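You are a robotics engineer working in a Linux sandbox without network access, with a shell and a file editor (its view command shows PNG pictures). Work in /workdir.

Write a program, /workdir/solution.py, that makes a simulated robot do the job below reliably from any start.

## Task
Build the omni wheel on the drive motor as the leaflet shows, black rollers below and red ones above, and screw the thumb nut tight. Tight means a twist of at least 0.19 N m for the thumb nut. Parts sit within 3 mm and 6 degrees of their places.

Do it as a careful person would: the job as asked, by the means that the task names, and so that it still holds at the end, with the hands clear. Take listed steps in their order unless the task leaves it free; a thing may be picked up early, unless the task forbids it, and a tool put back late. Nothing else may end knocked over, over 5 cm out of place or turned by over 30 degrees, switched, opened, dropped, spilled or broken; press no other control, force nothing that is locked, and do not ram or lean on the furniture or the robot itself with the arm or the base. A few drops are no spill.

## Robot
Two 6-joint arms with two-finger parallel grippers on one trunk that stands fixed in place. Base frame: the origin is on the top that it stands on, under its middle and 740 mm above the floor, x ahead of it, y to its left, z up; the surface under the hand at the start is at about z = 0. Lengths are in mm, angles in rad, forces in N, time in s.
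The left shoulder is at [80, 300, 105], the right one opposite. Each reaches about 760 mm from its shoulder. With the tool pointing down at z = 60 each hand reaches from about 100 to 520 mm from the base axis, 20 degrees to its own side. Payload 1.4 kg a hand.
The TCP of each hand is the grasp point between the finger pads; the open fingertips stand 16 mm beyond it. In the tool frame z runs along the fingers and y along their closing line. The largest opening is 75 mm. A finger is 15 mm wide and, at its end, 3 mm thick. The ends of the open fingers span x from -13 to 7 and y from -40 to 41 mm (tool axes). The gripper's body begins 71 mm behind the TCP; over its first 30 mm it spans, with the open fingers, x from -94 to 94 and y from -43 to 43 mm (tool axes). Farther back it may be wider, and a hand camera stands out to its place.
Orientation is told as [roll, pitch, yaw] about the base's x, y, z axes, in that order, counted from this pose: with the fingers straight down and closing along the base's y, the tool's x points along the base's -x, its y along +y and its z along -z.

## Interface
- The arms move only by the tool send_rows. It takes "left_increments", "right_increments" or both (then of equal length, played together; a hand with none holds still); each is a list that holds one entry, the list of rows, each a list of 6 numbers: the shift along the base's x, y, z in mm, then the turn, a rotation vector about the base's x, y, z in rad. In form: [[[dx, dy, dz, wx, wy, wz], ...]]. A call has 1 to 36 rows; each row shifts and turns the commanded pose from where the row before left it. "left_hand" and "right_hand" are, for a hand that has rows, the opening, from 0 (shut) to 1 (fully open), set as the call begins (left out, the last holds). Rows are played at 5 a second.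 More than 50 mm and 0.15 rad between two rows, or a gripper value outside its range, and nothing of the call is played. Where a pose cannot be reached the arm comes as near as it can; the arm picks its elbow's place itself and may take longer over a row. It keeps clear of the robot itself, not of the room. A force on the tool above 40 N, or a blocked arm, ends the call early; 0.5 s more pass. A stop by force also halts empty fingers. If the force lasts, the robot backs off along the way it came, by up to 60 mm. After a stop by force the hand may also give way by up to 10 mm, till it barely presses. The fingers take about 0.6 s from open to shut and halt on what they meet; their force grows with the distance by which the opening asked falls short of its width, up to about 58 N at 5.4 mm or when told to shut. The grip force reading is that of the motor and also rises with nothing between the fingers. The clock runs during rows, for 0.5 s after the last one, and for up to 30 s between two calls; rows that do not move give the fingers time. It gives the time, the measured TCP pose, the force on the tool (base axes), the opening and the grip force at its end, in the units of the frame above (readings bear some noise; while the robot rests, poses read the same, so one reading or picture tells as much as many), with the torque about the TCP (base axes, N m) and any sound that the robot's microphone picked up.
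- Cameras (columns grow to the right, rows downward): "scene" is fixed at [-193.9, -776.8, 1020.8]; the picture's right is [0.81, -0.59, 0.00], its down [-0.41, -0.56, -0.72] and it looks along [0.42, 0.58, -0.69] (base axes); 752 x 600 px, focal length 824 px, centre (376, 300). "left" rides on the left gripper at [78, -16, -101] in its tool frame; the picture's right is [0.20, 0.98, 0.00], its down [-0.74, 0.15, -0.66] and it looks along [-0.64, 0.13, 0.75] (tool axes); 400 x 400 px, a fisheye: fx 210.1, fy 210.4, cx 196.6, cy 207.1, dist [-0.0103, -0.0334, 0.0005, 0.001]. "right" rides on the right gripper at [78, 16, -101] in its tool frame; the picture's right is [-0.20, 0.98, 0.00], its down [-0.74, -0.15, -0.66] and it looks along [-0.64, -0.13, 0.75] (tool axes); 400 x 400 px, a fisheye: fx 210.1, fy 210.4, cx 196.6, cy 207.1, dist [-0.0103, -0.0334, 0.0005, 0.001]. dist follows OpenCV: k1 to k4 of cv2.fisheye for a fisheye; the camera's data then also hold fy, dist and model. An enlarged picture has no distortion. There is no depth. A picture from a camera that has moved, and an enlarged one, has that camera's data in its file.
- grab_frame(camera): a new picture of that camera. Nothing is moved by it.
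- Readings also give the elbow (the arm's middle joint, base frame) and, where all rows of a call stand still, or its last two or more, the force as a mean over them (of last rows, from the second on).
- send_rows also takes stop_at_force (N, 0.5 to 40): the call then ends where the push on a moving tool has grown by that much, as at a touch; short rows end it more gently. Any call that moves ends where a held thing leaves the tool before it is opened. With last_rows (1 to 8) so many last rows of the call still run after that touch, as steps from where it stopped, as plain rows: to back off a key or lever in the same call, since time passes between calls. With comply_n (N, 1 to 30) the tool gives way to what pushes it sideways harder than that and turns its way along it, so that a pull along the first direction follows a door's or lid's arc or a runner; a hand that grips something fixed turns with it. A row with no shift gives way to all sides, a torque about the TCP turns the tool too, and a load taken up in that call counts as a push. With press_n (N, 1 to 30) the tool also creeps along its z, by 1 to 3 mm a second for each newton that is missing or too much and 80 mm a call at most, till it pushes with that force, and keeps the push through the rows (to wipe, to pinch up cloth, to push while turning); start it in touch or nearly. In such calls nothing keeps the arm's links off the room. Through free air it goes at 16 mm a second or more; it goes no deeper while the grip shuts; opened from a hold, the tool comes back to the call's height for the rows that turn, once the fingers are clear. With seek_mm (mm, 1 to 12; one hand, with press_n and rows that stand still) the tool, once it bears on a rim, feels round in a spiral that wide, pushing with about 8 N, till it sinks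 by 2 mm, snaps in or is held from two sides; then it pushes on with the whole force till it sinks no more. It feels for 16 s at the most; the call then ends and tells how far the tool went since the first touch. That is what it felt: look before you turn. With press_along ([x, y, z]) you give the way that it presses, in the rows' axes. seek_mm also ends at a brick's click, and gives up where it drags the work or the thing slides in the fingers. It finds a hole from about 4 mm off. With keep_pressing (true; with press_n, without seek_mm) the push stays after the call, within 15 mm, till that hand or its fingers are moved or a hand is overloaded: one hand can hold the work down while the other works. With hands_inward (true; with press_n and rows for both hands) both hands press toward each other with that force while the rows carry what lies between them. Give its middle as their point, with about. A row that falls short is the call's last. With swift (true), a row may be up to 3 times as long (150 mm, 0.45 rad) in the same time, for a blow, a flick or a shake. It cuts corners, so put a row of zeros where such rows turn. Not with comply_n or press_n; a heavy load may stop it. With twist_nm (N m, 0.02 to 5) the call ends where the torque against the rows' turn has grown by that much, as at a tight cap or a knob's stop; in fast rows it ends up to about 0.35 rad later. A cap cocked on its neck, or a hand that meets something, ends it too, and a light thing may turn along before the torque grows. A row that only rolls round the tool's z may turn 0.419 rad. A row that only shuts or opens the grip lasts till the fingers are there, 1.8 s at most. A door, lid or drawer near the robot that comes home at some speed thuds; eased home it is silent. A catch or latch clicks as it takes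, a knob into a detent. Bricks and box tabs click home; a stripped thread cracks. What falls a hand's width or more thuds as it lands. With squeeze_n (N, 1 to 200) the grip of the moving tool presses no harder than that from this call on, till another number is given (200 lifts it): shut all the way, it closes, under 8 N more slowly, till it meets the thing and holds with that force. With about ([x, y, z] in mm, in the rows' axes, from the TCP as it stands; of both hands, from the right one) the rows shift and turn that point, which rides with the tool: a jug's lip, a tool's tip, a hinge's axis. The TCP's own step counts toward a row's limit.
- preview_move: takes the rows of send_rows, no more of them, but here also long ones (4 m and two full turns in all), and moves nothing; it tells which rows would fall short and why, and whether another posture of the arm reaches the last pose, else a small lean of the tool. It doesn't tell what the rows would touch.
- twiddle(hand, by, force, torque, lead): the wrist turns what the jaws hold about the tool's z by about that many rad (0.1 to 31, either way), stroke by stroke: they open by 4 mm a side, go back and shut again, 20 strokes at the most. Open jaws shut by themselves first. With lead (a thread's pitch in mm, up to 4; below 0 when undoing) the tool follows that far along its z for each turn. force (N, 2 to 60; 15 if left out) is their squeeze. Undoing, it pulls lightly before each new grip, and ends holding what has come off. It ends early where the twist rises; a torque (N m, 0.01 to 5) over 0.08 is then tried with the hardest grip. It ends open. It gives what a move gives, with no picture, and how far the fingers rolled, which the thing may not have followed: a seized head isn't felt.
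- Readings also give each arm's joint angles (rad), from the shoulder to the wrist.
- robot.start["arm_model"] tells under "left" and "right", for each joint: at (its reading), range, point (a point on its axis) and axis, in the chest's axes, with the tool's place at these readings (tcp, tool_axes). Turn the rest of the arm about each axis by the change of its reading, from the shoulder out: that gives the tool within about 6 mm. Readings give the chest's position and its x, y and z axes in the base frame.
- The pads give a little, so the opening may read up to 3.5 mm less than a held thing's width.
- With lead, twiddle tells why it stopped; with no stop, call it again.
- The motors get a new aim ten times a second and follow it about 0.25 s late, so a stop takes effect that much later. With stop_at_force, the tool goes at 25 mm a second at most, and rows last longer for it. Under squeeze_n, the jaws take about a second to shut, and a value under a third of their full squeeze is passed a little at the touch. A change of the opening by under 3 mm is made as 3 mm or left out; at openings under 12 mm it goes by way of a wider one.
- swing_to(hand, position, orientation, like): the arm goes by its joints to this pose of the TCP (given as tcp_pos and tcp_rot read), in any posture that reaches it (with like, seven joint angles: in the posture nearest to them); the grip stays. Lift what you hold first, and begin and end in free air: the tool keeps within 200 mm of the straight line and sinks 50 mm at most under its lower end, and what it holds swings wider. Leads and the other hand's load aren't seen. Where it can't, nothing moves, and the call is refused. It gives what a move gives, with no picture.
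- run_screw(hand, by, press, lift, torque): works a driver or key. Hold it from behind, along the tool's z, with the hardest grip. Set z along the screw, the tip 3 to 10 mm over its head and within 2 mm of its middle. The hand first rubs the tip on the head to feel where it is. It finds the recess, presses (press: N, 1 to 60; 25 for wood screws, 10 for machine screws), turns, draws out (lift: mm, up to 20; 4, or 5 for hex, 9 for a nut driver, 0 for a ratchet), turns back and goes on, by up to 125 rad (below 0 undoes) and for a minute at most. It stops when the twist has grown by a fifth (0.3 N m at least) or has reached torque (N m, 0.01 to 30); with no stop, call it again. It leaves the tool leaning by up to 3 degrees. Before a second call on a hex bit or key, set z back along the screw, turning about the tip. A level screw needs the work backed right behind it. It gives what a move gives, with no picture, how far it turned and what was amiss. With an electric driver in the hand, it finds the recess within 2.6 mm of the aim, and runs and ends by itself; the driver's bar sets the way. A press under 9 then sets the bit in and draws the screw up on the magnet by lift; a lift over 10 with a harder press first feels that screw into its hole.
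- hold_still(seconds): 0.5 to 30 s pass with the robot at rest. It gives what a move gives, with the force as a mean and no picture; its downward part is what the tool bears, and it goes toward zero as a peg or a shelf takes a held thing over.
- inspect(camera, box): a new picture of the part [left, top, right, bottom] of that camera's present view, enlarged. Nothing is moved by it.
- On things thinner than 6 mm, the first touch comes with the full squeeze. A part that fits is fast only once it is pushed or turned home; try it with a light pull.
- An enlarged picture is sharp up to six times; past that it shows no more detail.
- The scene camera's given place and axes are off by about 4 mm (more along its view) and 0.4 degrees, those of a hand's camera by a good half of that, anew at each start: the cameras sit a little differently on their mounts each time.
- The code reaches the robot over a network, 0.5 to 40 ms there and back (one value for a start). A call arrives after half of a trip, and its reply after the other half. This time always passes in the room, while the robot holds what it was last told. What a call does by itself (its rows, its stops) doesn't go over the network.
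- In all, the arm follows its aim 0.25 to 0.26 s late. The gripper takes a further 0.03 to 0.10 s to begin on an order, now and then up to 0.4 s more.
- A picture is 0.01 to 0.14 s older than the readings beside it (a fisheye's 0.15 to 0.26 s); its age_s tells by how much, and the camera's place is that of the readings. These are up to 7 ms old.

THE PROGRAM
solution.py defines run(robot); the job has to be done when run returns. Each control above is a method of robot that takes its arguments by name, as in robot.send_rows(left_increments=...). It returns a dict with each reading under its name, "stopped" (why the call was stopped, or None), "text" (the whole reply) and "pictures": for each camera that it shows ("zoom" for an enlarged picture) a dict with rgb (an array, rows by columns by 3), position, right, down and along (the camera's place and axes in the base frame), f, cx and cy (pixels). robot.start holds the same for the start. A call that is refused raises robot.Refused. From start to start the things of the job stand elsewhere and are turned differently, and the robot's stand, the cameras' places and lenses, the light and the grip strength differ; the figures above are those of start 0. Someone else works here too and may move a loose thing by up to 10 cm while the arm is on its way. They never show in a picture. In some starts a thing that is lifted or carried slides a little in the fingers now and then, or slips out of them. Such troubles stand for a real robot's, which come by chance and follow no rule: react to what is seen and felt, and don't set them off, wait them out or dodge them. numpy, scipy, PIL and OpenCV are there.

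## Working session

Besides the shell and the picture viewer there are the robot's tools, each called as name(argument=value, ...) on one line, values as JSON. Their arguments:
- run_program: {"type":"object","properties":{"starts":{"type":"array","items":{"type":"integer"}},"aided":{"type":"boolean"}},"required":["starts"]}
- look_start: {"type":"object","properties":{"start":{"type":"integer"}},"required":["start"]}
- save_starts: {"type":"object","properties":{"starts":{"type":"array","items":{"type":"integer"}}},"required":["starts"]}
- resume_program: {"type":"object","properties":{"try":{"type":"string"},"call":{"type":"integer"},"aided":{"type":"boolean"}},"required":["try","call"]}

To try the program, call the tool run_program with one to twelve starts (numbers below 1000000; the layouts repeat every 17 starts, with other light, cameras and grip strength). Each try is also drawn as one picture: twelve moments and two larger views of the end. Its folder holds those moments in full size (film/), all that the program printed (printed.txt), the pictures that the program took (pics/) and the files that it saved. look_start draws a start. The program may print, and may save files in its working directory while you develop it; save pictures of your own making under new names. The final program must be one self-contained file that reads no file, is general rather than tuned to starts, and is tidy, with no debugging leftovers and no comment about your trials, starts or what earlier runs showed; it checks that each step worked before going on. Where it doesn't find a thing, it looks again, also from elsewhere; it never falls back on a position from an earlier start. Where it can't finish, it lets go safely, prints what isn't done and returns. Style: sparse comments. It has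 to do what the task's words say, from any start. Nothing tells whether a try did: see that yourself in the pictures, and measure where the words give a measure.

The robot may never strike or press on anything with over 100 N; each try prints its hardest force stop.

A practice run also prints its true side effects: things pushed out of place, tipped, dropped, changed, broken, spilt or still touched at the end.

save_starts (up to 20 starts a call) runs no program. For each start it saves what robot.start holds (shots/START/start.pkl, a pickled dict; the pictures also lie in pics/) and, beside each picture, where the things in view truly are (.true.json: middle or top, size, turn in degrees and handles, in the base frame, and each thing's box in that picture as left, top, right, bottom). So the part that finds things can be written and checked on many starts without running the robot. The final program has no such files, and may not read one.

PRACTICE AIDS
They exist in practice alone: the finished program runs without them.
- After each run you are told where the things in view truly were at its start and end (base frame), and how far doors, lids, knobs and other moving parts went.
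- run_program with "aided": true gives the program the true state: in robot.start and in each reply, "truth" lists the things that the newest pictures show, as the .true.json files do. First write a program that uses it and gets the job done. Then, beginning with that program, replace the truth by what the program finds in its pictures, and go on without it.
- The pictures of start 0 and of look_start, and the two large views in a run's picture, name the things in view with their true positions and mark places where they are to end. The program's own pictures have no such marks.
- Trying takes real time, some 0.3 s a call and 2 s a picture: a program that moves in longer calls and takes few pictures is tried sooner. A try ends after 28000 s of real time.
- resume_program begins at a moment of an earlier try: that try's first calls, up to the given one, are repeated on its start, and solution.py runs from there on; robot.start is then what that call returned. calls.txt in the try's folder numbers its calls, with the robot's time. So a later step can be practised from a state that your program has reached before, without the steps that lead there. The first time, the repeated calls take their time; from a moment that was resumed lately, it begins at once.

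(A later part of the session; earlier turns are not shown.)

```bash
cd /workdir/dev; cat src/a_base.py src/b_shapes.py
```

```text
"""Builds the omni wheel on the drive motor: white plate, black rollers, blue plate, red rollers, yellow plate, nut."""
import collections
import contextlib
import functools
import itertools

import cv2
import numpy as np
from scipy import ndimage
from scipy.spatial import ConvexHull, cKDTree
from scipy.spatial.transform import Rotation

DEG = np.pi / 180
UP = np.array([0.0, 0.0, 1.0])
DOWN = np.diag([-1.0, 1.0, -1.0])


# ---------------------------------------------------------------- poses

def unit(v):
    v = np.asarray(v, float)
    return v / np.maximum(np.linalg.norm(v, axis=-1, keepdims=True), 1e-12)


def rot(v):
    return cv2.Rodrigues(np.array(v, float))[0]


def rotvec(R):
    return Rotation.from_matrix(R).as_rotvec()


def pose(p=(0, 0, 0), R=None):
    T = np.eye(4)
    T[:3, 3] = p
    if R is not None:
        T[:3, :3] = R
    return T


def upright(p, yaw=0.0):
    return pose(p, rot([0, 0, yaw]))


def inv(T):
    return pose(-T[:3, :3].T @ T[:3, 3], T[:3, :3].T)


def apply(T, P):
    return np.asarray(P, float) @ T[:3, :3].T + T[:3, 3]


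def shifted(T, d):
    return pose(T[:3, 3] + d, T[:3, :3])


def nudged(T, x):
    return pose(T[:3, 3] + x[:3], rot(x[3:]) @ T[:3, :3])


def offset(A, B):
    """The shift and the turn that lead from pose B to pose A."""
    return np.r_[A[:3, 3] - B[:3, 3], rotvec(A[:3, :3] @ B[:3, :3].T)]


def yaw_of(T):
    return np.arctan2(T[1, 0] - T[0, 1], T[0, 0] + T[1, 1])


def tilt_of(T):
    return np.arccos(np.clip(T[2, 2], -1, 1))


def wrap(a, period=2 * np.pi):
    return (a + period / 2) % period - period / 2


def turn_between(a, b):
    axis = np.cross(a, b)
    return rot(unit(axis) * np.arctan2(np.linalg.norm(axis), np.dot(a, b)))


def norm(v):
    return np.linalg.norm(v, axis=-1)


# ---------------------------------------------------------------- shapes

class Solid:
    """A convex piece, with its outward planes and its edges cut into short lengths."""

    def __init__(self, points, colour=None, drawn=True):
        points = np.asarray(points, float)
        hull = ConvexHull(points)
        self.colour, self.points = colour, points[hull.vertices]
        self.planes = np.unique(hull.equations.round(5), axis=0)
        self.middle = (points.min(0) + points.max(0)) / 2
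        self.radius = norm(points - self.middle).max()
        self.triangles = points[hull.simplices]
        self.edges = []
        if not drawn:
            return
        normals = hull.equations[:, :3]
        for i, (corners, others) in enumerate(zip(hull.simplices, hull.neighbors)):
            for k, j in enumerate(others):
                if j > i and normals[i] @ normals[j] < 0.99999:
                    a, b = points[np.delete(corners, k)]
                    n = int(np.ceil(norm(b - a) / 2.0))
                    self.edges += [[a + (b - a) * (m + 0.5) / n, (b - a) / n, normals[i], normals[j]]
                                   for m in range(n)]

    def outside(self, P):
        """How far points lie outside (a lower bound), negative within."""
        return (P @ self.planes[:, :3].T + self.planes[:, 3]).max(-1)

    def blocks(self, eye, P):
        ray = P - eye
        t = np.clip((ray @ (self.middle - eye)) / (ray * ray).sum(1), 0, 1)
        near = np.flatnonzero(norm(eye + t[:, None] * ray - self.middle) < self.radius)
        hit = np.zeros(len(P), bool)
        slope = ray[near] @ self.planes[:, :3].T
        slope[np.abs(slope) < 1e-9] = 1e-9
        t = -(self.planes[:, :3] @ eye + self.planes[:, 3]) / slope
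        enter = np.where(slope < 0, t, 0).max(1, initial=0)
        hit[near] = enter < np.where(slope > 0, t, 1).min(1, initial=1)
        return hit


class Shape:
    """A union of convex pieces; only the edges that lie on its surface are kept."""

    def __init__(self, solids):
        self.solids = solids
        edges = np.array([e for s in solids for e in s.edges]).reshape(-1, 4, 3)
        colour = np.array([s.colour for s in solids for _ in s.edges], object)
        p, n1, n2 = edges[:, 0], edges[:, 2], edges[:, 3]
        split = unit(n1 - n2)
        a, b = (self.outside(p + 0.25 * unit(n + k * split)) < 0 for n, k in ((n1, 3), (n2, -3)))
        a, b = a | (self.outside(p + 0.2 * (n1 - 0.5 * n2)) < 0), b | (self.outside(p + 0.2 * (n2 - 0.5 * n1)) < 0)
        sharp = (n1 * n2).sum(1) < 0.85
        keep = (self.outside(p + 0.1 * unit(n1 + n2)) > 0) & ~(sharp & (a | b))
        self.p, self.t, self.n1, self.n2 = edges[keep].transpose(1, 0, 2)
        self.sharp, self.colour = sharp[keep], colour[keep]
        self.points = np.concatenate([s.points for s in solids])

    def outside(self, P):
        return np.min([s.outside(P) for s in self.solids], 0)

    def blocks(self, eye, P):
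        return np.any([s.blocks(eye, P) for s in self.solids], 0)

    @functools.lru_cache(None)
    def skin(self, step):
        """Points about a step apart on the surface."""
        found = []
        for corners in np.concatenate([s.triangles for s in self.solids]):
            n = int(norm(corners - np.roll(corners, 1, 0)).max() / step * 1.3) + 1
            i, j = np.triu_indices(n + 1)
            found.append(np.c_[i, j - i, n - j] @ corners / n)
        P = np.concatenate(found)
        return P[np.unique((P / step).round().astype(int), axis=0, return_index=True)[1]]


def ring(r, z, n=40):
    a = np.arange(n) * 2 * np.pi / n
    return np.c_[r * np.cos(a), r * np.sin(a), np.full(n, z)]


def lathe(profile, n=40):
    return np.concatenate([ring(r, z, n) for r, z in profile])


def prism(outline, z0, z1, yaw=0.0):
    return apply(upright([0, 0, 0], yaw), [[x, y, z] for x, y in outline for z in (z0, z1)])


def box(x0, x1, y0, y1, z0, z1):
    return np.array(list(itertools.product((x0, x1), (y0, y1), (z0, z1))), float)


def rounded_box(hx, hy, z0, z1, r):
    a = np.linspace(0, np.pi / 2, 5)
    cap = np.array([[np.cos(u) * np.cos(v), np.sin(u) * np.cos(v), np.sin(v)] for u in a for v in a])
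    corner = r * np.unique(cap.round(9), axis=0) + [hx - r, hy - r, (z1 - z0) / 2 - r]
    return np.concatenate([corner * s for s in box(-1, 1, -1, 1, -1, 1)]) + [0, 0, (z0 + z1) / 2]


HOLE, HUB, SEAT_RADIUS = 8.3, 17.0, 46.0
QUARTERS = np.arange(4) * np.pi / 2


def hub(z0, z1, colour):
    a = np.linspace(-np.pi / 4, np.pi / 4, 11)
    outline = [(HOLE, -HOLE), (HOLE, HOLE)] + list(zip(HUB * np.cos(a), HUB * np.sin(a)))
    return [Solid(prism(outline, z0, z1, q), colour) for q in QUARTERS]


def star(z0, z1, yaw, colour, notched):
    """Four arms with wedge-shaped heads; at yaw 0 they lie on the diagonals."""
    rim = [(52.4, 21), (52.4, 26.5), (48.5, 33.9), (41, 41), (21, 21)]
    spoke = [(13, -6.5), (13, 6.5), (38, 6.5), (38, -6.5)]
    pieces = []
    for q in QUARTERS + yaw:
        pieces.append(prism(spoke, z0, z1, q + np.pi / 4))
        for flip in (1, -1):
            half = [prism(rim, z0, z1 - 6 if notched else z1)]
            if notched:
                half += [prism([(51.6, 27.7), (48.5, 33.9), (41, 41), (27.7, 27.7)], z1 - 6, z1),
                         np.r_[prism([(21, 21), (41.3, 21), (41.3, 27.7), (27.7, 27.7)], z1 - 6, z1),
                               box(42, 43, 21, 27.7, z1 - 6, z1 - 1.8)],
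                         np.r_[box(50.6, 52.4, 21, 26.5, z1 - 6, z1), box(49, 50, 21, 26.5, z1 - 6, z1 - 1.8)]]
            pieces += [apply(upright([0, 0, 0], q), h if flip > 0 else h[:, [1, 0, 2]]) for h in half]
    return [Solid(p, colour) for p in pieces]


def roller(colour):
    x = np.linspace(-20, 20, 11)
    barrel = lathe(zip(np.sqrt(60 ** 2 - x ** 2) - SEAT_RADIUS, x), 32)
    pin = lathe([(2.1, -26.5), (2.5, -26.1), (2.5, 26.1), (2.1, 26.5)], 16)
    return Shape([Solid(barrel[:, [2, 0, 1]], colour), Solid(pin[:, [2, 0, 1]], "steel")])


COLLAR_TOP, SQUARE_TOP, SHAFT_TOP = 80.0, 126.5, 143.0


def motor():
    square = np.r_[box(-8, 8, -8, 8, 79, 123.8), box(-5.9, 5.9, -5.9, 5.9, SQUARE_TOP, SQUARE_TOP)]
    return Shape([Solid(rounded_box(64.8, 59.8, 0, 12.4, 2), "grey"),
                  Solid(rounded_box(29, 29, 9, 56, 2.8), "black"),
                  Solid(rounded_box(30.2, 30.2, 49.3, 66, 5), "steel"),
                  Solid(lathe([(16.8, 63), (16.8, 79.3)]), "steel"),
                  Solid(square, "steel"),
                  Solid(lathe([(4.7, SQUARE_TOP), (4.7, 140), (4, SHAFT_TOP)], 24), "steel")])


def nut(detailed=False):
    rim = [(18.05, 4), (18.05, 15.4), (17.45, 16)] if detailed else [(17.8, 4), (17.8, 16)]
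    wedge = np.concatenate([ring(r, z)[:6] for r, z in rim] + [ring(5.6, z, 8)[:2] for z in (4, 16)])
    pieces = [apply(upright([0, 0, 0], k * np.pi / 4), wedge) for k in range(8)]
    return Shape([Solid(p, "brass") for p in pieces + [lathe([(10.9, 0), (10.9, 4.5)])] * detailed])


def rack():
    posts = [box(x + e - 2.5, x + e + 2.5, y - 7, y + 7, 4, 26) for x, y in RACK_SEATS for e in (-24, 24)]
    return Shape([Solid(box(-85, 85, -98, 98, 0, 4), "grey")] + [Solid(p, "grey", False) for p in posts])


def finger():
    """The finger on the +y side with the hand shut, in the tool's frame."""
    cuts = [np.r_[box(x0, x1, y0, y0 + 0.8, z, z), box(x0 + 0.9, x1 - 1.1, y1, y1, z, z)] for z, x0, x1, y0, y1 in (
        (16, -5.4, 5, 0, 2.9), (14.8, -6.4, 6, 0, 3.2), (0.6, -19.2, 6.7, 0, 5.1), (-20, -36, 8.1, 1.1, 8.9),
        (-32, -50, 9.5, 1.3, 14), (-48, -88, 11, 1.5, 21), (-58, -94, 12, 1.5, 22))]
    return Shape([Solid(np.r_[a, b], "black", a[0, 2] > 0) for a, b in zip(cuts, cuts[1:])])


def palm():
    return Shape([Solid(p, None, False) for p in (box(-94, 6, -43, 43, -90, -68), box(-94, -30, -25, 25, -68, -58),
                                                  lathe([(32, -90), (32, -200)], 12) - [44, 0, 0])])


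def fittings():
    """The hand camera on its bracket, and the box opposite."""
    bracket = np.r_[box(70, 85, -24, 24, -125, -110), box(-20, -5, -8, 8, -175, -160)]
    return Shape([Solid(p, None, False) for p in (box(61, 95, -33, 33, -125, -85), bracket,
                                                  box(-112, -70, -20, 20, -135, -90))])


RACK_SEATS = list(itertools.product((-45, 45), (-75, -25, 25, 75)))
MAST = np.array([[0.0, 0, 60], [-165, 0, 540]])
FINGER, PALM, FITTINGS = finger(), palm(), fittings()
LINK = Shape([Solid(lathe([(50, 0), (50, 264)], 12), None, False)])
SHEET = Shape([Solid([(x, y + e, z) for x in (-210, 210) for y, z in ((-71, -134), (71, 134)) for e in (0, 2)], "grey")])
SHAPES = {
    "white": Shape(hub(0, 12, "white") + star(0, 12, 0, "white", True)),
    "blue": Shape(hub(0, 28, "blue") + star(0, 7, 0, "blue", False) + star(16, 28, np.pi / 4, "blue", True)),
    "yellow": Shape(hub(0, 7, "yellow") + star(0, 7, np.pi / 4, "yellow", False)),
    "black": roller("black"),
    "red": roller("red"),
    "nut": nut(),
    "motor": motor(),
    "rack": rack(),
    "leaflet": Shape([Solid([(x, y, z) for x in (-210, 210) for y, z in ((-97, 0), (45, 268), (97, 0))], None, False)]),
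    "mast": Shape([Solid(lathe([(52, 0), (52, 65)], 12), None, False),
                   Solid(np.concatenate([ring(24, 0, 8) + end for end in MAST]), None, False)]),
}
CLOSE_UPS = SHAPES | {"nut": nut(True)}
```

```bash
cd /workdir/dev; cat src/c_fit.py src/d_kin.py
```

```text
# ---------------------------------------------------------------- pictures and model fitting

def ramp(x, a, b):
    return np.clip((x - a) / (b - a), 0, 1)


def tint_of(rgb):
    """The camera's colour cast and brightness, from the green table top."""
    level = np.log(rgb[::3, ::3].reshape(-1, 3) + 8.0)
    red, green, blue = level.T
    table = (2 * green - red - blue > 0.2) & (green > np.maximum(red, blue) + 0.04) & (green > 3.9)
    return np.median(level[table], 0) + [0.16, 0, 0.13] if table.sum() > 50 else np.full(3, 5.0)


def likeness(rgb, tint, name, faded=1.0):
    """How well pixels suit a colour, or that colour faded by glare, from 0 to 1."""
    level = np.log(rgb + 8.0) - tint
    u, w, bright = faded * (level[..., 0] - level[..., 1]), faded * (level[..., 2] - level[..., 1]), level.max(-1)
    if name == "blue":
        return ramp(w - u, 0.25, 0.5) * ramp(w, 0.1, 0.25)
    if name == "yellow":
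        return ramp(w, -0.42, -0.62) * ramp(u, 0.65, 0.45) * ramp(u, -0.05, 0.08)
    if name == "brass":
        return ramp(w, -0.22, -0.4) * ramp(u, -0.12, -0.02)
    if name == "red":
        return ramp(u, 0.4, 0.7) * ramp(w, -0.5, -0.3)
    if name == "green":
        return ramp(u + w, -0.12, -0.22) * ramp(np.abs(u - w), 0.3, 0.18)
    if name == "black":
        return ramp(bright, -0.45, -0.75) * ramp(np.hypot(u, w), 0.3, 0.18)
    if name == "steel":
        return ramp(np.hypot(u, w), 0.4, 0.25)
    neutral = ramp(np.hypot(u, w), 0.18, 0.1)
    return neutral * ramp(bright, -0.25, 0.15) if name == "white" else neutral


class View:
    """A picture with its camera; T takes the camera's axes (right, down, along) into the base frame."""

    def __init__(self, data, tint=None, fixed=False):
        self.rgb, self.fixed = np.ascontiguousarray(data["rgb"]), fixed
        self.tint = tint_of(self.rgb) if tint is None else tint
        axes = np.array([data["right"], data["down"], data["along"]], float).T
        self.T = pose(data["position"], rot(rotvec(axes)))
        self.f = np.array([data["f"], data.get("fy", data["f"])], float)
        self.c = np.array([data["cx"], data["cy"]], float) - 0.5
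        self.k = np.array(data["dist"], float) if data.get("model") == "fisheye" else None
        self.size = np.array(self.rgb.shape[1::-1])
        self.smooth = cv2.GaussianBlur(self.rgb.astype(np.float32), (0, 0), 0.7)

    @property
    def eye(self):
        return self.T[:3, 3]

    def project(self, P):
        d = (np.asarray(P, float) - self.eye) @ self.T[:3, :3]
        if self.k is None:
            return d[..., :2] / np.maximum(d[..., 2:], 1e-3) * self.f + self.c
        r = np.maximum(norm(d[..., :2]), 1e-9)
        a = np.minimum(np.arctan2(r, d[..., 2]), 1.4)
        a = a * np.polyval(np.r_[self.k[::-1], 1], a * a)
        return d[..., :2] * (a / r)[..., None] * self.f + self.c

    def inside(self, uv, margin=2):
        ok = ((uv >= margin) & (uv <= self.size - 1 - margin)).all(-1)
        return ok if self.k is None else ok & (norm(uv - self.c) < 1.02 * self.f[0] - margin)

    def sample(self, uv):
        flat = np.clip(uv, -9, 9999).reshape(-1, uv.shape[-2], 2).astype(np.float32)
        out = cv2.remap(self.smooth, flat, None, cv2.INTER_LINEAR, borderMode=cv2.BORDER_REPLICATE)
        return out.reshape(uv.shape[:-1] + (3,))

    def shows(self, P, colour):
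        """How well the picture suits a colour at these points; 0 outside it."""
        uv = self.project(P)
        return likeness(self.sample(uv), self.tint, colour) * self.inside(uv)


def visible_edges(view, items, blockers=(), limit=500):
    """Points on the visible edges of the (shape, pose) items: place, direction, outward side, outline, colour."""
    found = []
    for shape, T in items:
        eye = apply(inv(T), view.eye)
        to_eye = unit(eye - shape.p)
        f1, f2 = (to_eye * shape.n1).sum(1), (to_eye * shape.n2).sum(1)
        outline = f1 * f2 < 0
        k = outline | (shape.sharp & (f1 > 0.08) & (f2 > 0.08))
        R = T[:3, :3]
        found.append((apply(T, shape.p[k]), shape.t[k] @ R.T, unit(shape.n1[k] + shape.n2[k]) @ R.T,
                      outline[k], shape.colour[k]))
    p, t, out, outline, colour = (np.concatenate(x) for x in zip(*found))
    uv = view.project(p)
    length = np.minimum(norm(view.project(p + t) - uv), 50) * view.inside(uv, 3)
    step = max(length.sum() / (2 * limit), 2.0)
    k = np.flatnonzero(np.diff(np.floor(np.cumsum(length) / step), prepend=0) > 0)
    for shape, T in list(items) + list(blockers):
        if len(k):
            k = k[~shape.blocks(apply(inv(T), view.eye), apply(inv(T), p[k] + 0.15 * out[k]))]
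    return p[k], unit(t[k]), out[k], outline[k], colour[k]


class Probe:
    """Search lines across the model's edges in one view, with the picture's edge strength along them."""

    def __init__(self, view, items, blockers, reach, limit):
        self.view = view
        self.p, t, out, self.outline, self.colour = visible_edges(view, items, blockers, limit)
        if len(self.p) < 4:
            self.p = self.p[:0]
            return
        self.uv = view.project(self.p)
        along = unit(view.project(self.p + 0.1 * t) - self.uv)
        n = np.c_[-along[:, 1], along[:, 0]]
        self.n = n * np.where(((view.project(self.p + 0.1 * out) - self.uv) * n).sum(1) < 0, -1, 1)[:, None]
        steps = np.arange(-reach - 3, reach + 4)
        line = self.uv[:, None] + steps[None, :, None] * self.n[:, None]
        rgb = sum(view.sample(line + s * along[:, None]) for s in (-1.3, 0, 1.3)) / 3
        level = np.log(rgb + 14)
        change = level[:, 2:] - level[:, :-2]
        grey = change.mean(2, keepdims=True)
        slope = np.sqrt(grey[..., 0] ** 2 + 2 * ((change - grey) ** 2).sum(2))
        left, mid, right = slope[:, 1:-3], slope[:, 2:-2], slope[:, 3:-1]
        peak = (mid > left) & (mid >= right) & view.inside(line[:, 3:-3])
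        self.at = steps[3:-3] + np.clip(0.5 * (left - right) / np.minimum(left - 2 * mid + right, -1e-9), -0.5, 0.5)
        height = mid - 0.5 * np.minimum(slope[:, :-4], slope[:, 4:])
        self.strength = peak * np.clip((height - 0.025) / 0.09, 0, 1)
        for name in set(self.colour):
            k = self.colour == name
            like = likeness(rgb[k], view.tint, name)
            if name in ("blue", "red", "yellow", "brass"):
                like = np.maximum(like, 0.8 * likeness(rgb[k], view.tint, name, 2.2))
            inner = np.maximum(like[:, :-6], like[:, 1:-5])
            outer = np.minimum(like[:, 5:-1], like[:, 6:])
            if name == "white":
                inner = np.maximum(inner, 0.6 * likeness(rgb[k], view.tint, "grey")[:, 1:-5])
            self.strength[k] *= inner * np.where(self.outline[k, None], 1 - 0.5 * outer, 0.2 + 0.5 * outer)

    def match(self, points, sigma):
        """For each line: how far along it the likely edge lies from the point, and how sure that is."""
        gap = self.at - ((self.view.project(points) - self.uv) * self.n).sum(1)[:, None]
        w = self.strength * np.exp(-0.5 * (gap / sigma) ** 2)
        total = w.sum(1)
        return (w * gap).sum(1) / (total + 1e-9), total / (total + 0.25)


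class Fit:
    def __init__(self, T, score, count):
        self.T, self.score, self.count = T, score, count
        self.merit = score * min(count / 80, 1)


def fit(views, parts, T, prior=None, blockers=(), reaches=(16, 8, 4), limit=400):
    """Moves the rigid set of (shape, pose) parts from pose T till its edges lie on those of the pictures.

    prior is (pose, 6 x 6 information matrix) for shift and turn in the frame of the fit.
    """
    home, stiffness = prior or (T, np.diag([1 / 30.0 ** 2] * 3 + [1 / 0.3 ** 2] * 3))
    score, count = 0.0, 0
    for reach in reaches:
        probes = [Probe(v, [(s, T @ L) for s, L in parts], blockers, reach, limit) for v in views]
        probes = [(p, apply(inv(T), p.p)) for p in probes if len(p.p)]
        if not probes:
            return Fit(T, 0.0, 0)
        for sigma in np.maximum(reach * np.array([0.55, 0.45, 0.35, 0.27, 0.2, 0.2]), 0.8):
            H, g = stiffness.copy(), stiffness @ offset(home, T)
            for probe, local in probes:
                P = apply(T, local)
                gap, w = probe.match(P, sigma)
                uv = probe.view.project(P)
                J = np.stack([((probe.view.project(P + 0.05 * e) - uv) * probe.n).sum(1) / 0.05 for e in np.eye(3)], 1)
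                J = np.c_[J, np.cross(P - T[:3, 3], J)]
                w = w / (10 * sigma ** 2)
                H += J.T @ (J * w[:, None])
                g += J.T @ (w * gap)
            T = nudged(T, np.linalg.solve(H, g))
        sure = np.concatenate([probe.match(apply(T, local), 1.0)[1] for probe, local in probes])
        score, count = sure.mean() / 0.8, len(sure)
    return Fit(T, score, count)


# ---------------------------------------------------------------- searching a picture

CELL = 2.5
SEARCH = {  # colour, height of the outline over the table, over the part's origin, yaws to try
    "white": ("white", 15, 10, np.arange(0, 90, 7.5)),
    "blue": ("blue", 26, 22, np.arange(0, 90, 7.5)),
    "yellow": ("yellow", 19, 6, np.arange(0, 90, 7.5)),
    "black": ("black", 21, 0, np.arange(0, 180, 15)),
    "red": ("red", 21, 0, np.arange(0, 180, 15)),
    "nut": ("yellow", 11, 11, [0]),
    "motor": ("grey", 6, 6, np.arange(0, 180, 7.5)),
    "rack": ("grey", 4, 4, np.arange(0, 180, 7.5)),
}


@functools.lru_cache(None)
def stencils(name):
    """The thing's outline from above at each yaw: positive within, negative in a band around it."""
    shape, made = SHAPES[name], []
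    n = int(norm(shape.points[:, :2]).max() / CELL) + 7
    for yaw in SEARCH[name][3]:
        mask = np.zeros((2 * n + 1, 2 * n + 1), np.uint8)
        for solid in shape.solids:
            if solid.colour != "steel":
                xy = apply(upright([0, 0, 0], yaw * DEG), solid.points)[:, 1::-1] / CELL + n
                cv2.fillConvexPoly(mask, cv2.convexHull((16 * xy).round().astype(np.int32)), 1, shift=4)
        within, around = ndimage.distance_transform_edt(mask), ndimage.distance_transform_edt(1 - mask)
        within, around = (within > 1) & (within < 9), (around > 1) & (around < 6)
        made.append((within / within.sum() - around / around.sum()).astype(np.float32))
    return made


def hunt(view, name, middle=(300, 0), reach=650, count=4):
    """Rough poses at which the picture, laid out on the table, looks like the thing; the best first."""
    colour, z, lift, yaws = SEARCH[name]
    steps = np.arange(-reach - 90, reach + 90, CELL)
    P = np.stack(np.meshgrid(middle[0] + steps, middle[1] + steps, [z], indexing="ij"), -1)[:, :, 0]
    like = view.shows(P, colour)
    if colour == "grey":
        like = np.maximum(like, 0.6 * view.inside(view.project(P))) * (1 - view.shows(P, "green"))
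    scores = np.array([cv2.filter2D(like.astype(np.float32), -1, k) for k in stencils(name)])
    best = scores.max(0) * (norm(P[..., :2] - middle[:2]) < reach)
    peaks = np.argwhere((best == ndimage.maximum_filter(best, 13)) & (best > 0.2))
    peaks = sorted(map(tuple, peaks), key=lambda ij: -best[ij])[:count]
    return [upright(P[i, j] - lift * UP, yaws[scores[:, i, j].argmax()] * DEG) for i, j in peaks]


def spread(mm, degrees):
    """An information matrix for a pose that is known to about so much."""
    return np.diag(1 / np.r_[np.broadcast_to(mm, 3), np.broadcast_to(degrees, 3) * DEG] ** 2)


def scattered(T, rings, step=11.0):
    return [shifted(T, d) for k in range(rings + 1) for d in ring(k * step, 0, max(6 * k, 1))]


def lookalikes(name, T, riders=()):
    square = (0, 90, 180, 270) if riders else (0, 90)
    angles = {"blue": (0, 22.5, 45, 67.5), "motor": square, "rack": square, "red": (0, 40, -40), "black": (0, 40, -40)}
    return [T @ upright([0, 0, 0], a * DEG) for a in angles.get(name, [0])]


def lock_on(view, name, starts, blockers=(), riders=()):
    """Fits a thing from each of some rough poses, and gives the best fit."""
    pivot = pose(90 * UP * (name == "motor"))
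    parts = [(s, inv(pivot) @ L) for s, L in [(SHAPES[name], np.eye(4)), *riders]]
    here = (starts[0] @ pivot)[:3, 3]
    wide = np.clip(9 * norm(view.project(here + view.T[:3, 0]) - view.project(here)), 4, 24)
    reaches = np.geomspace(wide, 3, 3).round().astype(int)
    known = spread([15, 15, 6 if view.fixed else 12], [1, 1, 20] if view.fixed and name not in PLATES else [8, 8, 20])
    best = max((fit([view], parts, T @ pivot, (T @ pivot, known), blockers, reaches, 150) for T in starts),
               key=lambda f: f.merit)
    for _ in range(2):
        best = fit([view], parts, best.T, (shifted(best.T, (here[2] - best.T[2, 3]) * UP), known), blockers, reaches[1:])
    best.T = best.T @ inv(pivot)
    return best


def slipped(X, tool):
    """Poses that a held part may have slid or swung to between the pads."""
    pads = shifted(tool, 12 * tool[:3, 2])
    slid = [shifted(X, tool[:3, :3] @ d[[0, 2, 1]]) for k in range(3) for d in ring(4 * k, 0, max(6 * k, 1))]
    swung = [shifted(pads @ pose(R=rot([0, a * DEG, 0])) @ inv(pads) @ X, -drop * UP)
             for a in (-40, -25, -12, 12, 25, 40) for drop in (0, 5)]
    return slid + swung


def find_near(view, name, T, blockers, riders):
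    """Finds a thing about where it is thought to be, or else within a hand's breadth of there."""
    best = lock_on(view, name, scattered(T, 3 if name in ("motor", "rack") else 2), blockers, riders)
    if best.merit > 0.65:
        return best
    starts = [[shifted(S, z * UP) for z in (16, -16) for S in scattered(T, 3, 14)]]
    starts += [[S for L in lookalikes(name, rough, riders) for S in scattered(L, 1)]
               for rough in [best.T] + hunt(view, name, T[:3, 3], 130, 3)]
    return max([best] + [lock_on(view, name, some, blockers, riders) for some in starts],
               key=lambda f: f.merit - norm(f.T[:3, 3] - T[:3, 3]) / 1000 - abs(yaw_of(inv(T) @ f.T)) / 40)


def grounded(view, p, z):
    """The point at the same bearing and distance from the camera, but at a known height."""
    d, drop = p - view.eye, z - view.eye[2]
    return view.eye + unit(d * [1, 1, 0]) * np.sqrt(max(d @ d - drop ** 2, 1)) + drop * UP


DRAWINGS = {  # the leaflet's main blots by colour: right and up from the middle of the sheet, radius
    (0.7, 0.7, 0.7): [(-52, 22, 28), (48, 20, 26), (152, 20, 26), (-152, -108, 28), (-50, -110, 28)],
    (0.35, 0.35, 0.35): [(-150, 22, 34), (48, 62, 24), (55, -105, 36)],
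    (0.2, 0.3, 0.55): [(152, 63, 26), (182, 105, 12)],
    (0.7, 0.45, 0.5): [(-153, -68, 24), (-115, -26, 12)],
    (0.7, 0.4, 0.2): [(-50, -70, 18), (-53, -26, 13), (52, -55, 31), (152, -90, 47)],
}


def leaflet_match(view, places, step):
    """How well the picture agrees with the leaflet standing at each of the places (x, y, z, yaw)."""
    u, v = (a.ravel() for a in np.meshgrid(np.arange(-200, 201, step), np.arange(135, -170, -step)))
    ink = np.where(v[:, None] < -152, [0.55, 0.7, 0.58], 1.0)
    for colour, blots in DRAWINGS.items():
        for a, b, r in blots:
            ink[np.hypot(u - a, v - b) < r] = colour
    y, z, c, s = -97 + 0.47 * (v + 152), 0.88 * (v + 152), np.cos(places[:, 3:]), np.sin(places[:, 3:])
    uv = view.project(places[:, None, :3] + np.stack(np.broadcast_arrays(c * u - s * y, s * u + c * y, z), -1))
    w = view.inside(uv)[..., None] + 1e-6
    seen, ink = (x - (w * x).sum(1, keepdims=True) / w.sum(1, keepdims=True)
                 for x in (np.log(view.sample(uv) + 14), np.log(ink)[None]))
    seen, ink = (w * (x - 0.6 * x.mean(2, keepdims=True)) for x in (seen, ink))
    size = (seen ** 2).sum((1, 2)) * (ink ** 2).sum((1, 2)) + 1e-3
    return (seen * ink).sum((1, 2)) * np.sqrt(w.mean((1, 2)) / size)


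def find_leaflet(view):
    """Finds the leaflet, which faces the middle of the table, by its drawings and then by its edges."""
    places = np.array([(x, y, z, np.arctan2(y, x - 250) - np.pi / 2 + a * DEG)
                       for x in range(150, 851, 25) for y in range(-550, 551, 25) if 200 < np.hypot(x - 250, y) < 620
                       for z in ([0] if view.fixed else range(-44, 45, 22)) for a in range(-56, 57, 7)])
    rng = np.random.default_rng(0)
    for step, keep, sway in ((50, 1500, 0), (25, 30, 0), (12, 8, 12), (12, 4, 8), (12, 1, 4)):
        more = np.repeat(places, 40 if sway else 0, 0)
        places = np.r_[places, rng.normal(more, sway * np.array([1, 1, 0.1 if view.fixed else 1, 0.005]))]
        scores = np.concatenate([leaflet_match(view, places[k:k + 3000], step) for k in range(0, len(places), 3000)])
        places = places[np.argsort(-scores)[:keep]]
    middle = pose([0, -25, 134])
    T = upright(places[0, :3], places[0, 3]) @ middle
    known = spread([30, 30, 4], [0.5, 0.5, 8]) if view.fixed else spread(40, 8)
    found = fit([view], [(SHEET, np.eye(4))], T, (T, known), (), (12, 8, 5, 3))
    T = upright(grounded(view, found.T[:3, 3], middle[2, 3]), yaw_of(found.T)) @ inv(middle)
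    return Fit(T, min(found.score, 1.6 * scores.max()), found.count)


# ---------------------------------------------------------------- kinematics

def turns(axis, angles):
    return Rotation.from_rotvec(np.outer(angles, np.eye(3)[axis])).as_matrix()


class Chain:
    """One arm: base yaw, three pitch joints, wrist yaw and roll. Works on arrays of postures and poses."""

    def __init__(self, model, chest):
        self.used = [i for i, axis in enumerate(model["axis"]) if np.any(axis)]
        self.low, self.high = np.array(model["range"])[self.used].T
        self.zero = np.array([0, 0, 0, 0, np.pi / 2, 0])
        points, axes, T = [], [], chest
        for k, straight in zip(self.used, self.zero):
            p, a = np.array(model["point"][k]), unit(model["axis"][k])
            points.append(apply(T, p))
            axes.append(T[:3, :3] @ a)
            R = rot(a * (straight - model["at"][k]))
            T = T @ pose(p - R @ p, R)
        self.sign = np.sign(np.array(axes)[range(6), [2, 1, 1, 1, 0, 2]])
        self.foot = points[0] * [1, 1, 0]
        wrist = np.array([points[5][0], points[5][1], points[4][2]])
        self.links = np.diff([self.foot, points[1], points[2], points[3], wrist, apply(T, model["tcp"])], axis=0)

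    def frames(self, q):
        """The tool's poses and the places of shoulder, elbow, wrist joint, wrist centre and TCP."""
        a = (np.atleast_2d(q) - self.zero) * self.sign
        stages = [turns(2, a[:, 0])]
        for k in (1, 2, 3):
            stages.append(stages[-1] @ turns(1, a[:, k]))
        stages.append(stages[-1] @ turns(0, a[:, 4]) @ turns(2, a[:, 5]))
        points = self.foot + np.cumsum([R @ link for R, link in zip(stages, self.links)], 0).swapaxes(0, 1)
        T = np.tile(np.eye(4), (len(a), 1, 1))
        T[:, :3, :3], T[:, :3, 3] = stages[-1], points[:, -1]
        return (T, points) if np.ndim(q) == 2 else (T[0], points[0])

    def forward(self, q):
        return self.frames(q)[0]

    def solve(self, poses):
        """Joint angles, without regard to the limits; a pose out of reach gets a stretched elbow."""
        T = np.reshape(poses, (-1, 4, 4))
        w = T[:, :3, 3] - T[:, :3, :3] @ self.links[4] - self.foot
        heading = np.arctan2(w[:, 1], w[:, 0])
        M = turns(2, -heading) @ T[:, :3, :3]
        pitch = wrap(np.arctan2(M[:, 0, 2], M[:, 2, 2]) - 2) + 2
        shoulder, upper, fore, last = (complex(z, x) for x, _, z in self.links[:4])
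        d = w[:, 2] + 1j * norm(w[:, :2]) - shoulder - last * np.exp(1j * pitch)
        bend = np.arccos(np.clip((abs(d) ** 2 - abs(upper) ** 2 - abs(fore) ** 2) / (2 * abs(upper * fore)), -1, 1))
        elbow = bend - np.angle(fore / upper)
        lift = np.angle(d / (upper + fore * np.exp(1j * elbow)))
        a = np.c_[heading, lift, elbow, pitch - lift - elbow, -np.arcsin(np.clip(M[:, 1, 2], -1, 1)),
                  np.arctan2(M[:, 1, 0], M[:, 1, 1])]
        q = a * self.sign + self.zero
        return q if np.ndim(poses) == 3 else q[0]

    def slack(self, q):
        """The least room to a joint limit, or to an elbow that is all but stretched."""
        return np.minimum(np.minimum(q - self.low, self.high - q).min(-1), (q[..., 2] - 0.5) / 2)
```

```bash
cd /workdir/dev; cat src/e_robot.py src/f_plan.py
```

```text
# ---------------------------------------------------------------- the robot

class Setback(Exception):
    """A step did not go as meant; the work is looked over and the step begun anew."""


class Moved(Setback):
    """A thing was found in a new place, which has been noted."""


class Camera:
    def __init__(self, robot, name):
        self.robot, self.name = robot, name
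        self.lens = View(robot.start["pictures"][name])
        self.fix = np.eye(4)

    def view(self, data):
        view = View(data, self.lens.tint, self.name == "scene")
        view.T = view.T @ self.fix
        return view

    def whole(self):
        return self.view(self.robot.grab_frame(camera=self.name)["pictures"][self.name])

    def zoom(self, P, margin=6.0):
        """An enlarged picture that holds the points, with a margin in mm."""
        lens = self.lens
        d = apply(inv(lens.T), P)
        flat = np.clip(d[:, :2] / np.maximum(d[:, 2:], 1), -1.1, 1.1)
        middle = (flat.min(0) + flat.max(0)) / 2
        half = max(np.ptp(flat, axis=0).max() / 2 + margin / max(d[:, 2].mean(), 60), 0.08 * lens.size[1] / lens.f[0])
        (u0, v0), (u1, v1) = lens.project(apply(lens.T, [[*middle - [half, 0], 1], [*middle + [half, 0], 1]]))
        tall = 8 if lens.k is not None else half * lens.f[0]
        corners = np.clip([u0, (v0 + v1) / 2 - tall, u1, (v0 + v1) / 2 + tall], 0, np.tile(lens.size, 2))
        if (corners[2:] - corners[:2]).min() < 12:
            return self.whole()
        return self.view(self.robot.inspect(camera=self.name, box=[int(c) for c in corners.round()])["pictures"]["zoom"])


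LAG = np.array([7, 19, 18, 18, 15, 18]) * 1e-3
SAG = np.array([0, 1, 4, 1, 0, 0]) * 1e-3
LAG_GAIN = np.array([0.3, 0.2, 0.2, 0.2, 0.25, 0.3])
SAG_GAIN = np.array([0.0, 0.4, 0.4, 0.4, 0.25, 0.15])
MIRROR = np.diag([1.0, -1.0, 1.0, 1.0])
BULK = np.r_[FITTINGS.skin(35), PALM.points, box(-10, 7, -35, 35, 16, 16)]


def hand_parts(T, gap):
    side = pose([0, gap / 2, 0])
    return [(FINGER, T @ side), (FINGER, T @ MIRROR @ side), (PALM, T)]


@functools.lru_cache(None)
def hand_points(gap, fine=True):
    P = FINGER.skin(8)
    if fine:
        P = np.r_[P, FINGER.skin(2)[FINGER.skin(2)[:, 2] > -5], FINGER.skin(3)[FINGER.skin(3)[:, 0] > -40]]
    P = P + [0, gap / 2, 0]
    return np.r_[P, P * [1, -1, 1], PALM.skin(10 if fine else 20), FITTINGS.skin(15)]


class Arm:
    """Drives one arm by its joints, allowing for each one's sag under gravity and lag from friction."""

    def __init__(self, robot, side):
        self.robot, self.side, self.camera = robot, side, Camera(robot, side)
        chest = pose(robot.start["chest position"], np.array(robot.start["chest axes"], float).T)
        self.chain = Chain(robot.start["arm_model"][side], chest)
        self.aim = self.reading(robot.start)
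        self.mount = inv(self.aim) @ self.camera.lens.T
        self.load, self.lag, self.sag = None, LAG, SAG
        self.read(robot.start)

    def reading(self, reply):
        R = Rotation.from_euler("xyz", reply[self.side + "_tcp_rot"]).as_matrix() @ DOWN
        return pose(reply[self.side + "_tcp_pos"], R)

    def read(self, reply):
        self.T = self.reading(reply)
        self.q = self.chain.solve(self.T)
        self.gap, self.twist = reply[self.side + "_finger_gap"], reply[self.side + "_ft_torque"][2]
        self.reply = reply
        self.camera.lens.T = self.T @ self.mount

    def held(self):
        return self.T @ self.load.T

    def parts(self):
        return hand_parts(self.T, self.gap)

    def with_load(self):
        return self.parts() + ([(self.load.shape, self.held())] if self.load else [])

    def column(self):
        return LINK, pose(self.chain.foot - 110 * UP)

    def body(self):
        joints = self.chain.frames(self.q)[1]
        links = [(LINK, pose(a, turn_between(UP, b - a))) for a, b in zip(joints[:2], joints[1:3])]
        return [self.column(), *links, (FITTINGS, self.T), *self.with_load()]

    def own_room(self, q):
        """Room to spare between the hand and the arm's own column and upper arm, and between the arm and the mast."""
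        T, joints = self.chain.frames(q)
        hand = np.einsum("nij,pj->npi", T[:, :3, :3], BULK) + T[:, None, :3, 3]
        links = np.concatenate([np.linspace(joints[:, k], joints[:, k + 1], 8, axis=1) for k in range(3)], 1)
        palm, foot, room = (T @ [-44, 0, -70, 1])[:, None, :3], self.chain.foot[None], []
        for P, a, b, least in ((hand, foot, foot + 105 * UP, 78), (hand, joints[:, 0], joints[:, 1], 60),
                               (palm, joints[:, 0], joints[:, 1], 109), (links, MAST[:1], MAST[1:], 85)):
            d, axis = P - a[:, None], (b - a)[:, None]
            along = np.clip((d * axis).sum(2) / (axis * axis).sum(2), 0, 1)
            room.append(norm(d - along[..., None] * axis).min(1) - least)
        return np.min(room, 0)

    def slack(self, poses):
        """How freely the arm takes these poses; under 0.03 it does not."""
        q = self.chain.solve(poses)
        return np.minimum(self.chain.slack(q), 0.03 + self.own_room(q) / 160)

    def calibrate(self):
        """Finds where the camera truly sits, from where it sees the open fingertips."""
        fingers = hand_parts(np.eye(4), self.gap)[:2]
        tips = np.concatenate([apply(self.T @ L, FINGER.points[FINGER.points[:, 2] > -10]) for _, L in fingers])
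        found = fit([self.camera.zoom(tips, 9)], fingers, self.T, (self.T, spread(4, 0.1)), (), (24, 12, 6, 4))
        if found.score > 0.5:
            mount = inv(found.T) @ self.T @ self.mount
            self.camera.fix = self.camera.fix @ inv(self.mount) @ mount
            self.mount = mount
            self.read(self.reply)
        return found.score > 0.5

    def play(self, postures, gap=None, **options):
        """Sends one row for each posture, keeping count of the robot's aim; tells whether all were in reach."""
        chain, reached = self.chain, True
        poses = list(chain.forward(np.clip(np.array(postures) - self.sag, chain.low + 0.004, chain.high - 0.004)))
        if gap is not None:
            options[self.side + "_hand"] = float(np.clip(gap / 75, 0, 1))
        while poses:
            rows = []
            while poses and len(rows) < 36:
                d = offset(poses[0], self.aim)
                n = int(max(norm(d[:3]) / 48, norm(d[3:]) / 0.145)) + 1
                rows.append([*(d[:3] / n).round(1).tolist(), *(d[3:] / n).round(4).tolist()])
                self.aim = nudged(self.aim, np.array(rows[-1]))
                poses = poses[n == 1:]
            self.read(self.robot.send_rows(**{self.side + "_increments": [rows]}, **options))
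            if self.reply["stopped"]:
                self.aim = self.T
                raise Setback(self.reply["stopped"])
            if "short by" in self.reply["text"]:
                log('SHORT', [l for l in self.reply["text"].splitlines() if "short by" in l])
                reached = False
                self.reset_aim()
        return reached

    def reset_aim(self):
        """Makes the present pose the robot's aim, which shifts unseen when a row falls short."""
        here, now = self.T, {key: list(self.reply[f"{self.side}_{key}"]) for key in ("tcp_pos", "tcp_rot", "joint angles")}
        with contextlib.suppress(self.robot.Refused):
            self.read(self.robot.swing_to(hand=self.side, position=now["tcp_pos"], orientation=now["tcp_rot"],
                                          like=now["joint angles"]))
            self.aim = self.T if self.reply["stopped"] else here

    def follow(self, path, step=30.0, gap=None, extra=0.0, wait=0, **options):
        """Goes through the postures, then takes the push off the joints so that they stay where they are."""
        postures = [self.q] * wait
        for a, b in zip([self.q, *path], path):
            d = offset(*self.chain.forward(np.array([b, a])))
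            n = int(max(norm(d[:3]), 250 * norm(d[3:]), 250 * np.abs(b - a).max()) / step) + 1
            way = np.clip((b - a) / 0.002, -1, 1)
            postures += list(np.linspace(a, b, n + 1)[1:] + (self.lag + extra) * way)
        reached = self.play(postures + [postures[-1]] * 2 + [b] * 2, gap, **options)
        log('  mv', self.side, step, extra, gap, *[np.round(1e3 * x, 1).tolist() for x in (b, b - a, self.q - b, self.sag, self.lag)])
        if reached and not extra and gap != 0 and np.abs(self.q - b).max() < 0.035:
            miss = np.clip(self.q - b, -0.02, 0.02) * np.abs(way)
            self.sag = np.clip(self.sag + SAG_GAIN * miss, -0.03, 0.03)
            self.lag = np.clip(self.lag - LAG_GAIN * miss * way, 0.4 * LAG, 2 * LAG)

    def eased(self, T):
        """The posture for a pose, with the tool leaning outward as far as the wrist needs it."""
        side = np.cross(unit((T[:3, 3] - self.chain.foot) * [1, 1, 0]), UP)
        q = self.chain.solve(np.array([nudged(T, np.r_[0, 0, 0, side * a]) for a in np.arange(0, 1.2, 0.02)]))
        return q[np.argmax(np.minimum(self.chain.slack(q), 0.04))]

    def aloft(self, heading, height):
        """The drawn-in posture at a heading, which counts toward the middle of the table."""
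        turn = -np.sign(self.chain.foot[1]) * heading * DEG
        return self.eased(upright(self.chain.foot, turn) @ pose([190, 0, height], DOWN))

    def line(self, T):
        """Postures along the straight way to a pose."""
        d = offset(T, self.T)
        n = int(max(norm(d[:3]), 100 * norm(d[3:])) / 25) + 1
        return [self.eased(nudged(self.T, d * (k + 1) / n)) for k in range(n)]

    def glide(self, T, step=15.0, gap=None):
        self.follow(self.line(T), step, gap)

    def grip(self, gap, rows=5, **options):
        self.play([self.q] * rows, gap, **options)

    def raised(self, q, dz):
        """The posture with the TCP so much higher, by the shoulder alone."""
        shoulder, *_, tcp = self.chain.frames(q)[1]
        d = tcp - shoulder
        return q - np.eye(6)[1] * (np.arcsin(np.clip((d[2] + dz) / norm(d), -1, 1)) - np.arcsin(d[2] / norm(d)))

    def wrist_steps(self, point, moves):
        """Turns of the three wrist joints that shift a point of the tool along x and y and turn it about z."""
        local = pose(apply(inv(self.T), point))
        here, *moved = self.chain.forward(self.q + 1e-3 * np.eye(7, 6, -1)[[0, 4, 5, 6]]) @ local
        J = np.array([offset(T, here)[[0, 1, 5]] for T in moved]) / 1e-3
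        return np.asarray(moves) @ np.linalg.inv(J) @ np.eye(6)[3:]

    def trim(self, point, shift, turn=0.0):
        """A fine move of a point of the tool: sideways by the wrist, up or down by the shoulder."""
        q = self.q + self.wrist_steps(point, [shift[0], shift[1], turn])
        rise = shift[2] + point[2] - apply(self.chain.forward(q) @ inv(self.T), point)[2]
        self.follow([self.raised(q, rise) if abs(rise) > 1.2 else q])

    def sink(self, depth, push=0.0):
        self.follow([self.raised(self.q, -depth)], 7, extra=push)

    def rock(self, depth, twist, aside):
        """Bears down lightly while the wrist sways, twists and moves aside, so that the held part feels its way in."""
        t = np.arange(31) * np.pi / 5
        rise = np.minimum(t / np.pi, 1)[:, None]
        sway = np.c_[1.5 * np.cos(t), 1.5 * np.sin(t), twist * np.sin(0.7 * t)]
        steps = self.wrist_steps(self.held()[:3, 3], rise * (aside + sway * rise[::-1]))
        path = self.raised(self.q, -depth) + np.eye(6)[1] * (self.lag[1] + 0.015) + steps
        self.play([*(path + self.lag * np.clip(np.gradient(steps, axis=0) / 0.001, -1, 1)), path[-1], path[-1]])


# ---------------------------------------------------------------- planning

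PLATES = {"white": (80.0, 12.0, 0.0), "blue": (92.0, 28.0, np.pi / 4), "yellow": (120.0, 7.0, np.pi / 4)}
ROLLERS = {"black": "white", "red": "blue"}
PIN_DEPTH, THREAD_TOP, NUT_SEAT, PITCH = 3.5, 136.0, 127.0, 1.5


def seats(plate):
    """The rollers' places in a plate, in its own frame."""
    _, thick, gaps = PLATES[plate]
    return [upright([0, 0, 0], gaps + q) @ upright([SEAT_RADIUS, 0, thick - PIN_DEPTH], np.pi / 2) for q in QUARTERS]


def turned(axis, angle):
    return pose(R=rot(np.eye(3)[axis] * angle))


def alike(name, T, like):
    """The pose that looks the same as T and lies nearest to another."""
    if name in ROLLERS or name == "nut":
        k = 0 if name in ROLLERS else 2
        axis = T[:3, k] * np.sign(T[:3, k] @ like[:3, k])
        return pose(T[:3, 3], turn_between(like[:3, k], axis) @ like[:3, :3])
    period = np.pi if name == "rack" else np.pi / 2
    return T @ turned(2, np.round(yaw_of(inv(T) @ like) / period) * period)


def pinch(pitch, depth):
    """The pitched tool with its lowest corner so deep under the origin, and the fingers centred at that level."""
    R = rot([0, -pitch, 0]) @ DOWN
    P = FINGER.skin(1)[FINGER.skin(1)[:, 2] > -8] @ R.T
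    level = P[:, 2].min() + depth
    x = P[P[:, 2] < level, 0]
    return pose([-(x.min() + x.max()) / 2, 0, -level], R)


@functools.lru_cache(None)
def grips(name):
    """The ways to hold a part, as (cost, tool in the part's frame), and the turns that leave the part the same."""
    if name in PLATES:
        _, thick, gaps = PLATES[name]
        ways = [(((a - 17) / 14) ** 2, upright([0, 0, thick], gaps) @ pinch(a * DEG, 6 if 5 < a < 30 else 4.8))
                for a in range(-15, 56, 5)]
        return ways, [(0.0, turned(2, q)) for q in QUARTERS]
    if name == "nut":
        ways = [(((a - 10) / 20) ** 2, pose([0, 0, 16]) @ pinch(a * DEG, 9)) for a in range(-15, 56, 5)]
        return ways, [(0.0, turned(2, a * DEG)) for a in range(0, 360, 15)]
    ways = [(((a - 8) / 22) ** 2 + (x / 5) ** 2, pose([x, 0, 0], rot([0, -a * DEG, 0]) @ DOWN) @ pose([2, 0, -10]))
            for a in range(-25, 51, 5) for x in (0, -5, 5)]
    return ways, [((a / 22) ** 2, turned(2, flip) @ turned(0, a * DEG)) for a in range(-35, 36, 5) for flip in (0, np.pi)]


class Thing:
    def __init__(self, name, T):
        self.name, self.shape, self.T = name, SHAPES[name], T

    @property
    def place(self):
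        return self.T[:3, 3]

    @property
    def part(self):
        return self.shape, self.T


class Room:
    """How much room the hand has, from 0 to 4, among the parts it watches and the others, which are less sure."""

    def __init__(self, watched, others):
        near = [apply(T, s.skin(2)) for s, T in watched]
        far = [apply(T, s.skin(8)) - drop * UP for s, T in others for drop in (0, 30, 60)]
        self.near, self.far = (cKDTree(np.concatenate(P + [[[0, 0, -999]]]), balanced_tree=False) for P in (near, far))

    def around(self, T, gap):
        fine, rough = hand_points(gap), hand_points(gap, False)
        near = self.near.query(apply(T, fine), distance_upper_bound=16)[0] - 6 * (fine[:, 2] < -80)
        near = near / np.clip(0.08 * norm(fine), 4, 10)
        far = self.far.query(apply(T, rough), distance_upper_bound=40)[0] / np.minimum(12 + 0.22 * norm(rough), 40)
        return min(4 * near.min(), 4 * far.min(), apply(T, fine)[:, 2].min() + 4, 4.0)


def best_hold(arm, X, tool, turns_, room, gap, rises=(0,), bound=np.inf):
    """The cheapest of the alike tool poses at a part's pose X: (cost, the turn chosen)."""
    poses = np.array([X @ S @ tool for _, S in turns_])
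    slack = np.min([arm.slack(pose(z * UP) @ poses) for z in rises], 0)
    costs = np.array([c for c, _ in turns_]) + (np.maximum(0.22 - slack, 0) / 0.11) ** 2
    best = bound, None
    for i in np.argsort(costs):
        if costs[i] >= best[0]:
            break
        if slack[i] > 0.03:
            free = room.around(poses[i], gap)
            cost = costs[i] + ((4 - free) / 1.1) ** 2
            if free > 0.8 and cost < best[0]:
                best = cost, turns_[i][1]
    return best


def best_sweep(arm, M, tool, room, gap):
    """The longest clockwise stroke at the nut: (cost, the turn at which it begins, its angle)."""
    yaws = np.arange(0, 720, 5) * DEG
    poses = np.array([M @ upright(NUT_SEAT * UP, a) @ tool for a in yaws[:72]])
    ok = np.min([arm.slack(pose(z * UP) @ poses) for z in (0, 16)], 0) > 0.09
    ok[ok] = [room.around(T, gap) > 1.5 for T in poses[ok]]
    run = list(itertools.accumulate(np.tile(ok, 2), lambda n, good: (n + 1) * good, initial=0))[1:]
    angle = min(5 * (max(run) - 1), 130)
    if angle < 45:
        return np.inf, None, 0.0
    return 3 * (130 / angle - 1), turned(2, yaws[np.argmax(run)] - (5 * (max(run) - 1) - angle) / 2 * DEG), angle * DEG


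def route(arm, goal, parts):
    """Postures that lead to the goal, over or around the parts."""
    chain = arm.chain
    tree = cKDTree(np.concatenate([apply(T, s.skin(8)) + droop * UP for s, T in parts for droop in (0, 15)]))
    body = hand_points(round(arm.gap), False)[::2]
    if arm.load:
        body = np.r_[body, apply(arm.load.T, arm.load.shape.skin(10))]

    def room(q):
        T, joints = chain.frames(q)
        hand = np.einsum("nij,pj->npi", T[:, :3, :3], body) + T[:, None, :3, 3]
        links = np.concatenate([np.linspace(joints[:, k], joints[:, k + 1], 7, axis=1) for k in range(3)], 1)[:, 3:]
        return np.min([tree.query(hand, distance_upper_bound=35)[0].min(1), hand[..., 2].min(1) + 10,
                       tree.query(links, distance_upper_bound=80)[0].min(1) - 45,
                       np.minimum(arm.own_room(q) + 15, 35)], 0)

    def over(q, z, radius):
        T = chain.forward(q)
        out = (T[:3, 3] - chain.foot) * [1, 1, 0]
        return arm.eased(shifted(T, max(z - T[2, 3], 0) * UP - unit(out) * max(norm(out) - radius, 0)))

    @functools.lru_cache(None)
    def leg(a, b):
        q = np.linspace(a, b, int(np.abs(np.subtract(a, b)).max() / 0.04) + 2)
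        tcp, free = chain.forward(q)[:, :3, 3], room(q)
        steps = norm(np.diff(tcp, axis=0)) + 40 * norm(np.diff(q, axis=0))
        return steps @ (1 + ((35 - free[1:]) / 7) ** 2 + 500 * (free[1:] < least))

    here, there = room(np.array([arm.q, goal]))
    least = min(8, 0.8 * here, max(0.8 * there, 3))
    stops = [[tuple(over(q, z, r)) for z, r in itertools.product((0, 110, 200, 280, 360), (900, 260, 160))
              if z > 150 or r > 500] for q in (arm.q, goal)]
    ways = [(tuple(arm.q), a, b, tuple(goal)) for k, a in enumerate(stops[0]) for b in (stops[1][0], stops[1][k])]
    ways += [(tuple(arm.q), tuple(arm.q), b, tuple(goal)) for b in stops[1]]
    way = min(ways, key=lambda w: sum(leg(a, b) for a, b in zip(w, w[1:])))
    if sum(leg(a, b) for a, b in zip(way, way[1:])) > 15000:
        raise Setback("no free way for the " + arm.side + " arm")
    return [np.array(b) for a, b in zip(way, way[1:]) if np.abs(np.subtract(a, b)).max() > 0.002] or [goal]
```

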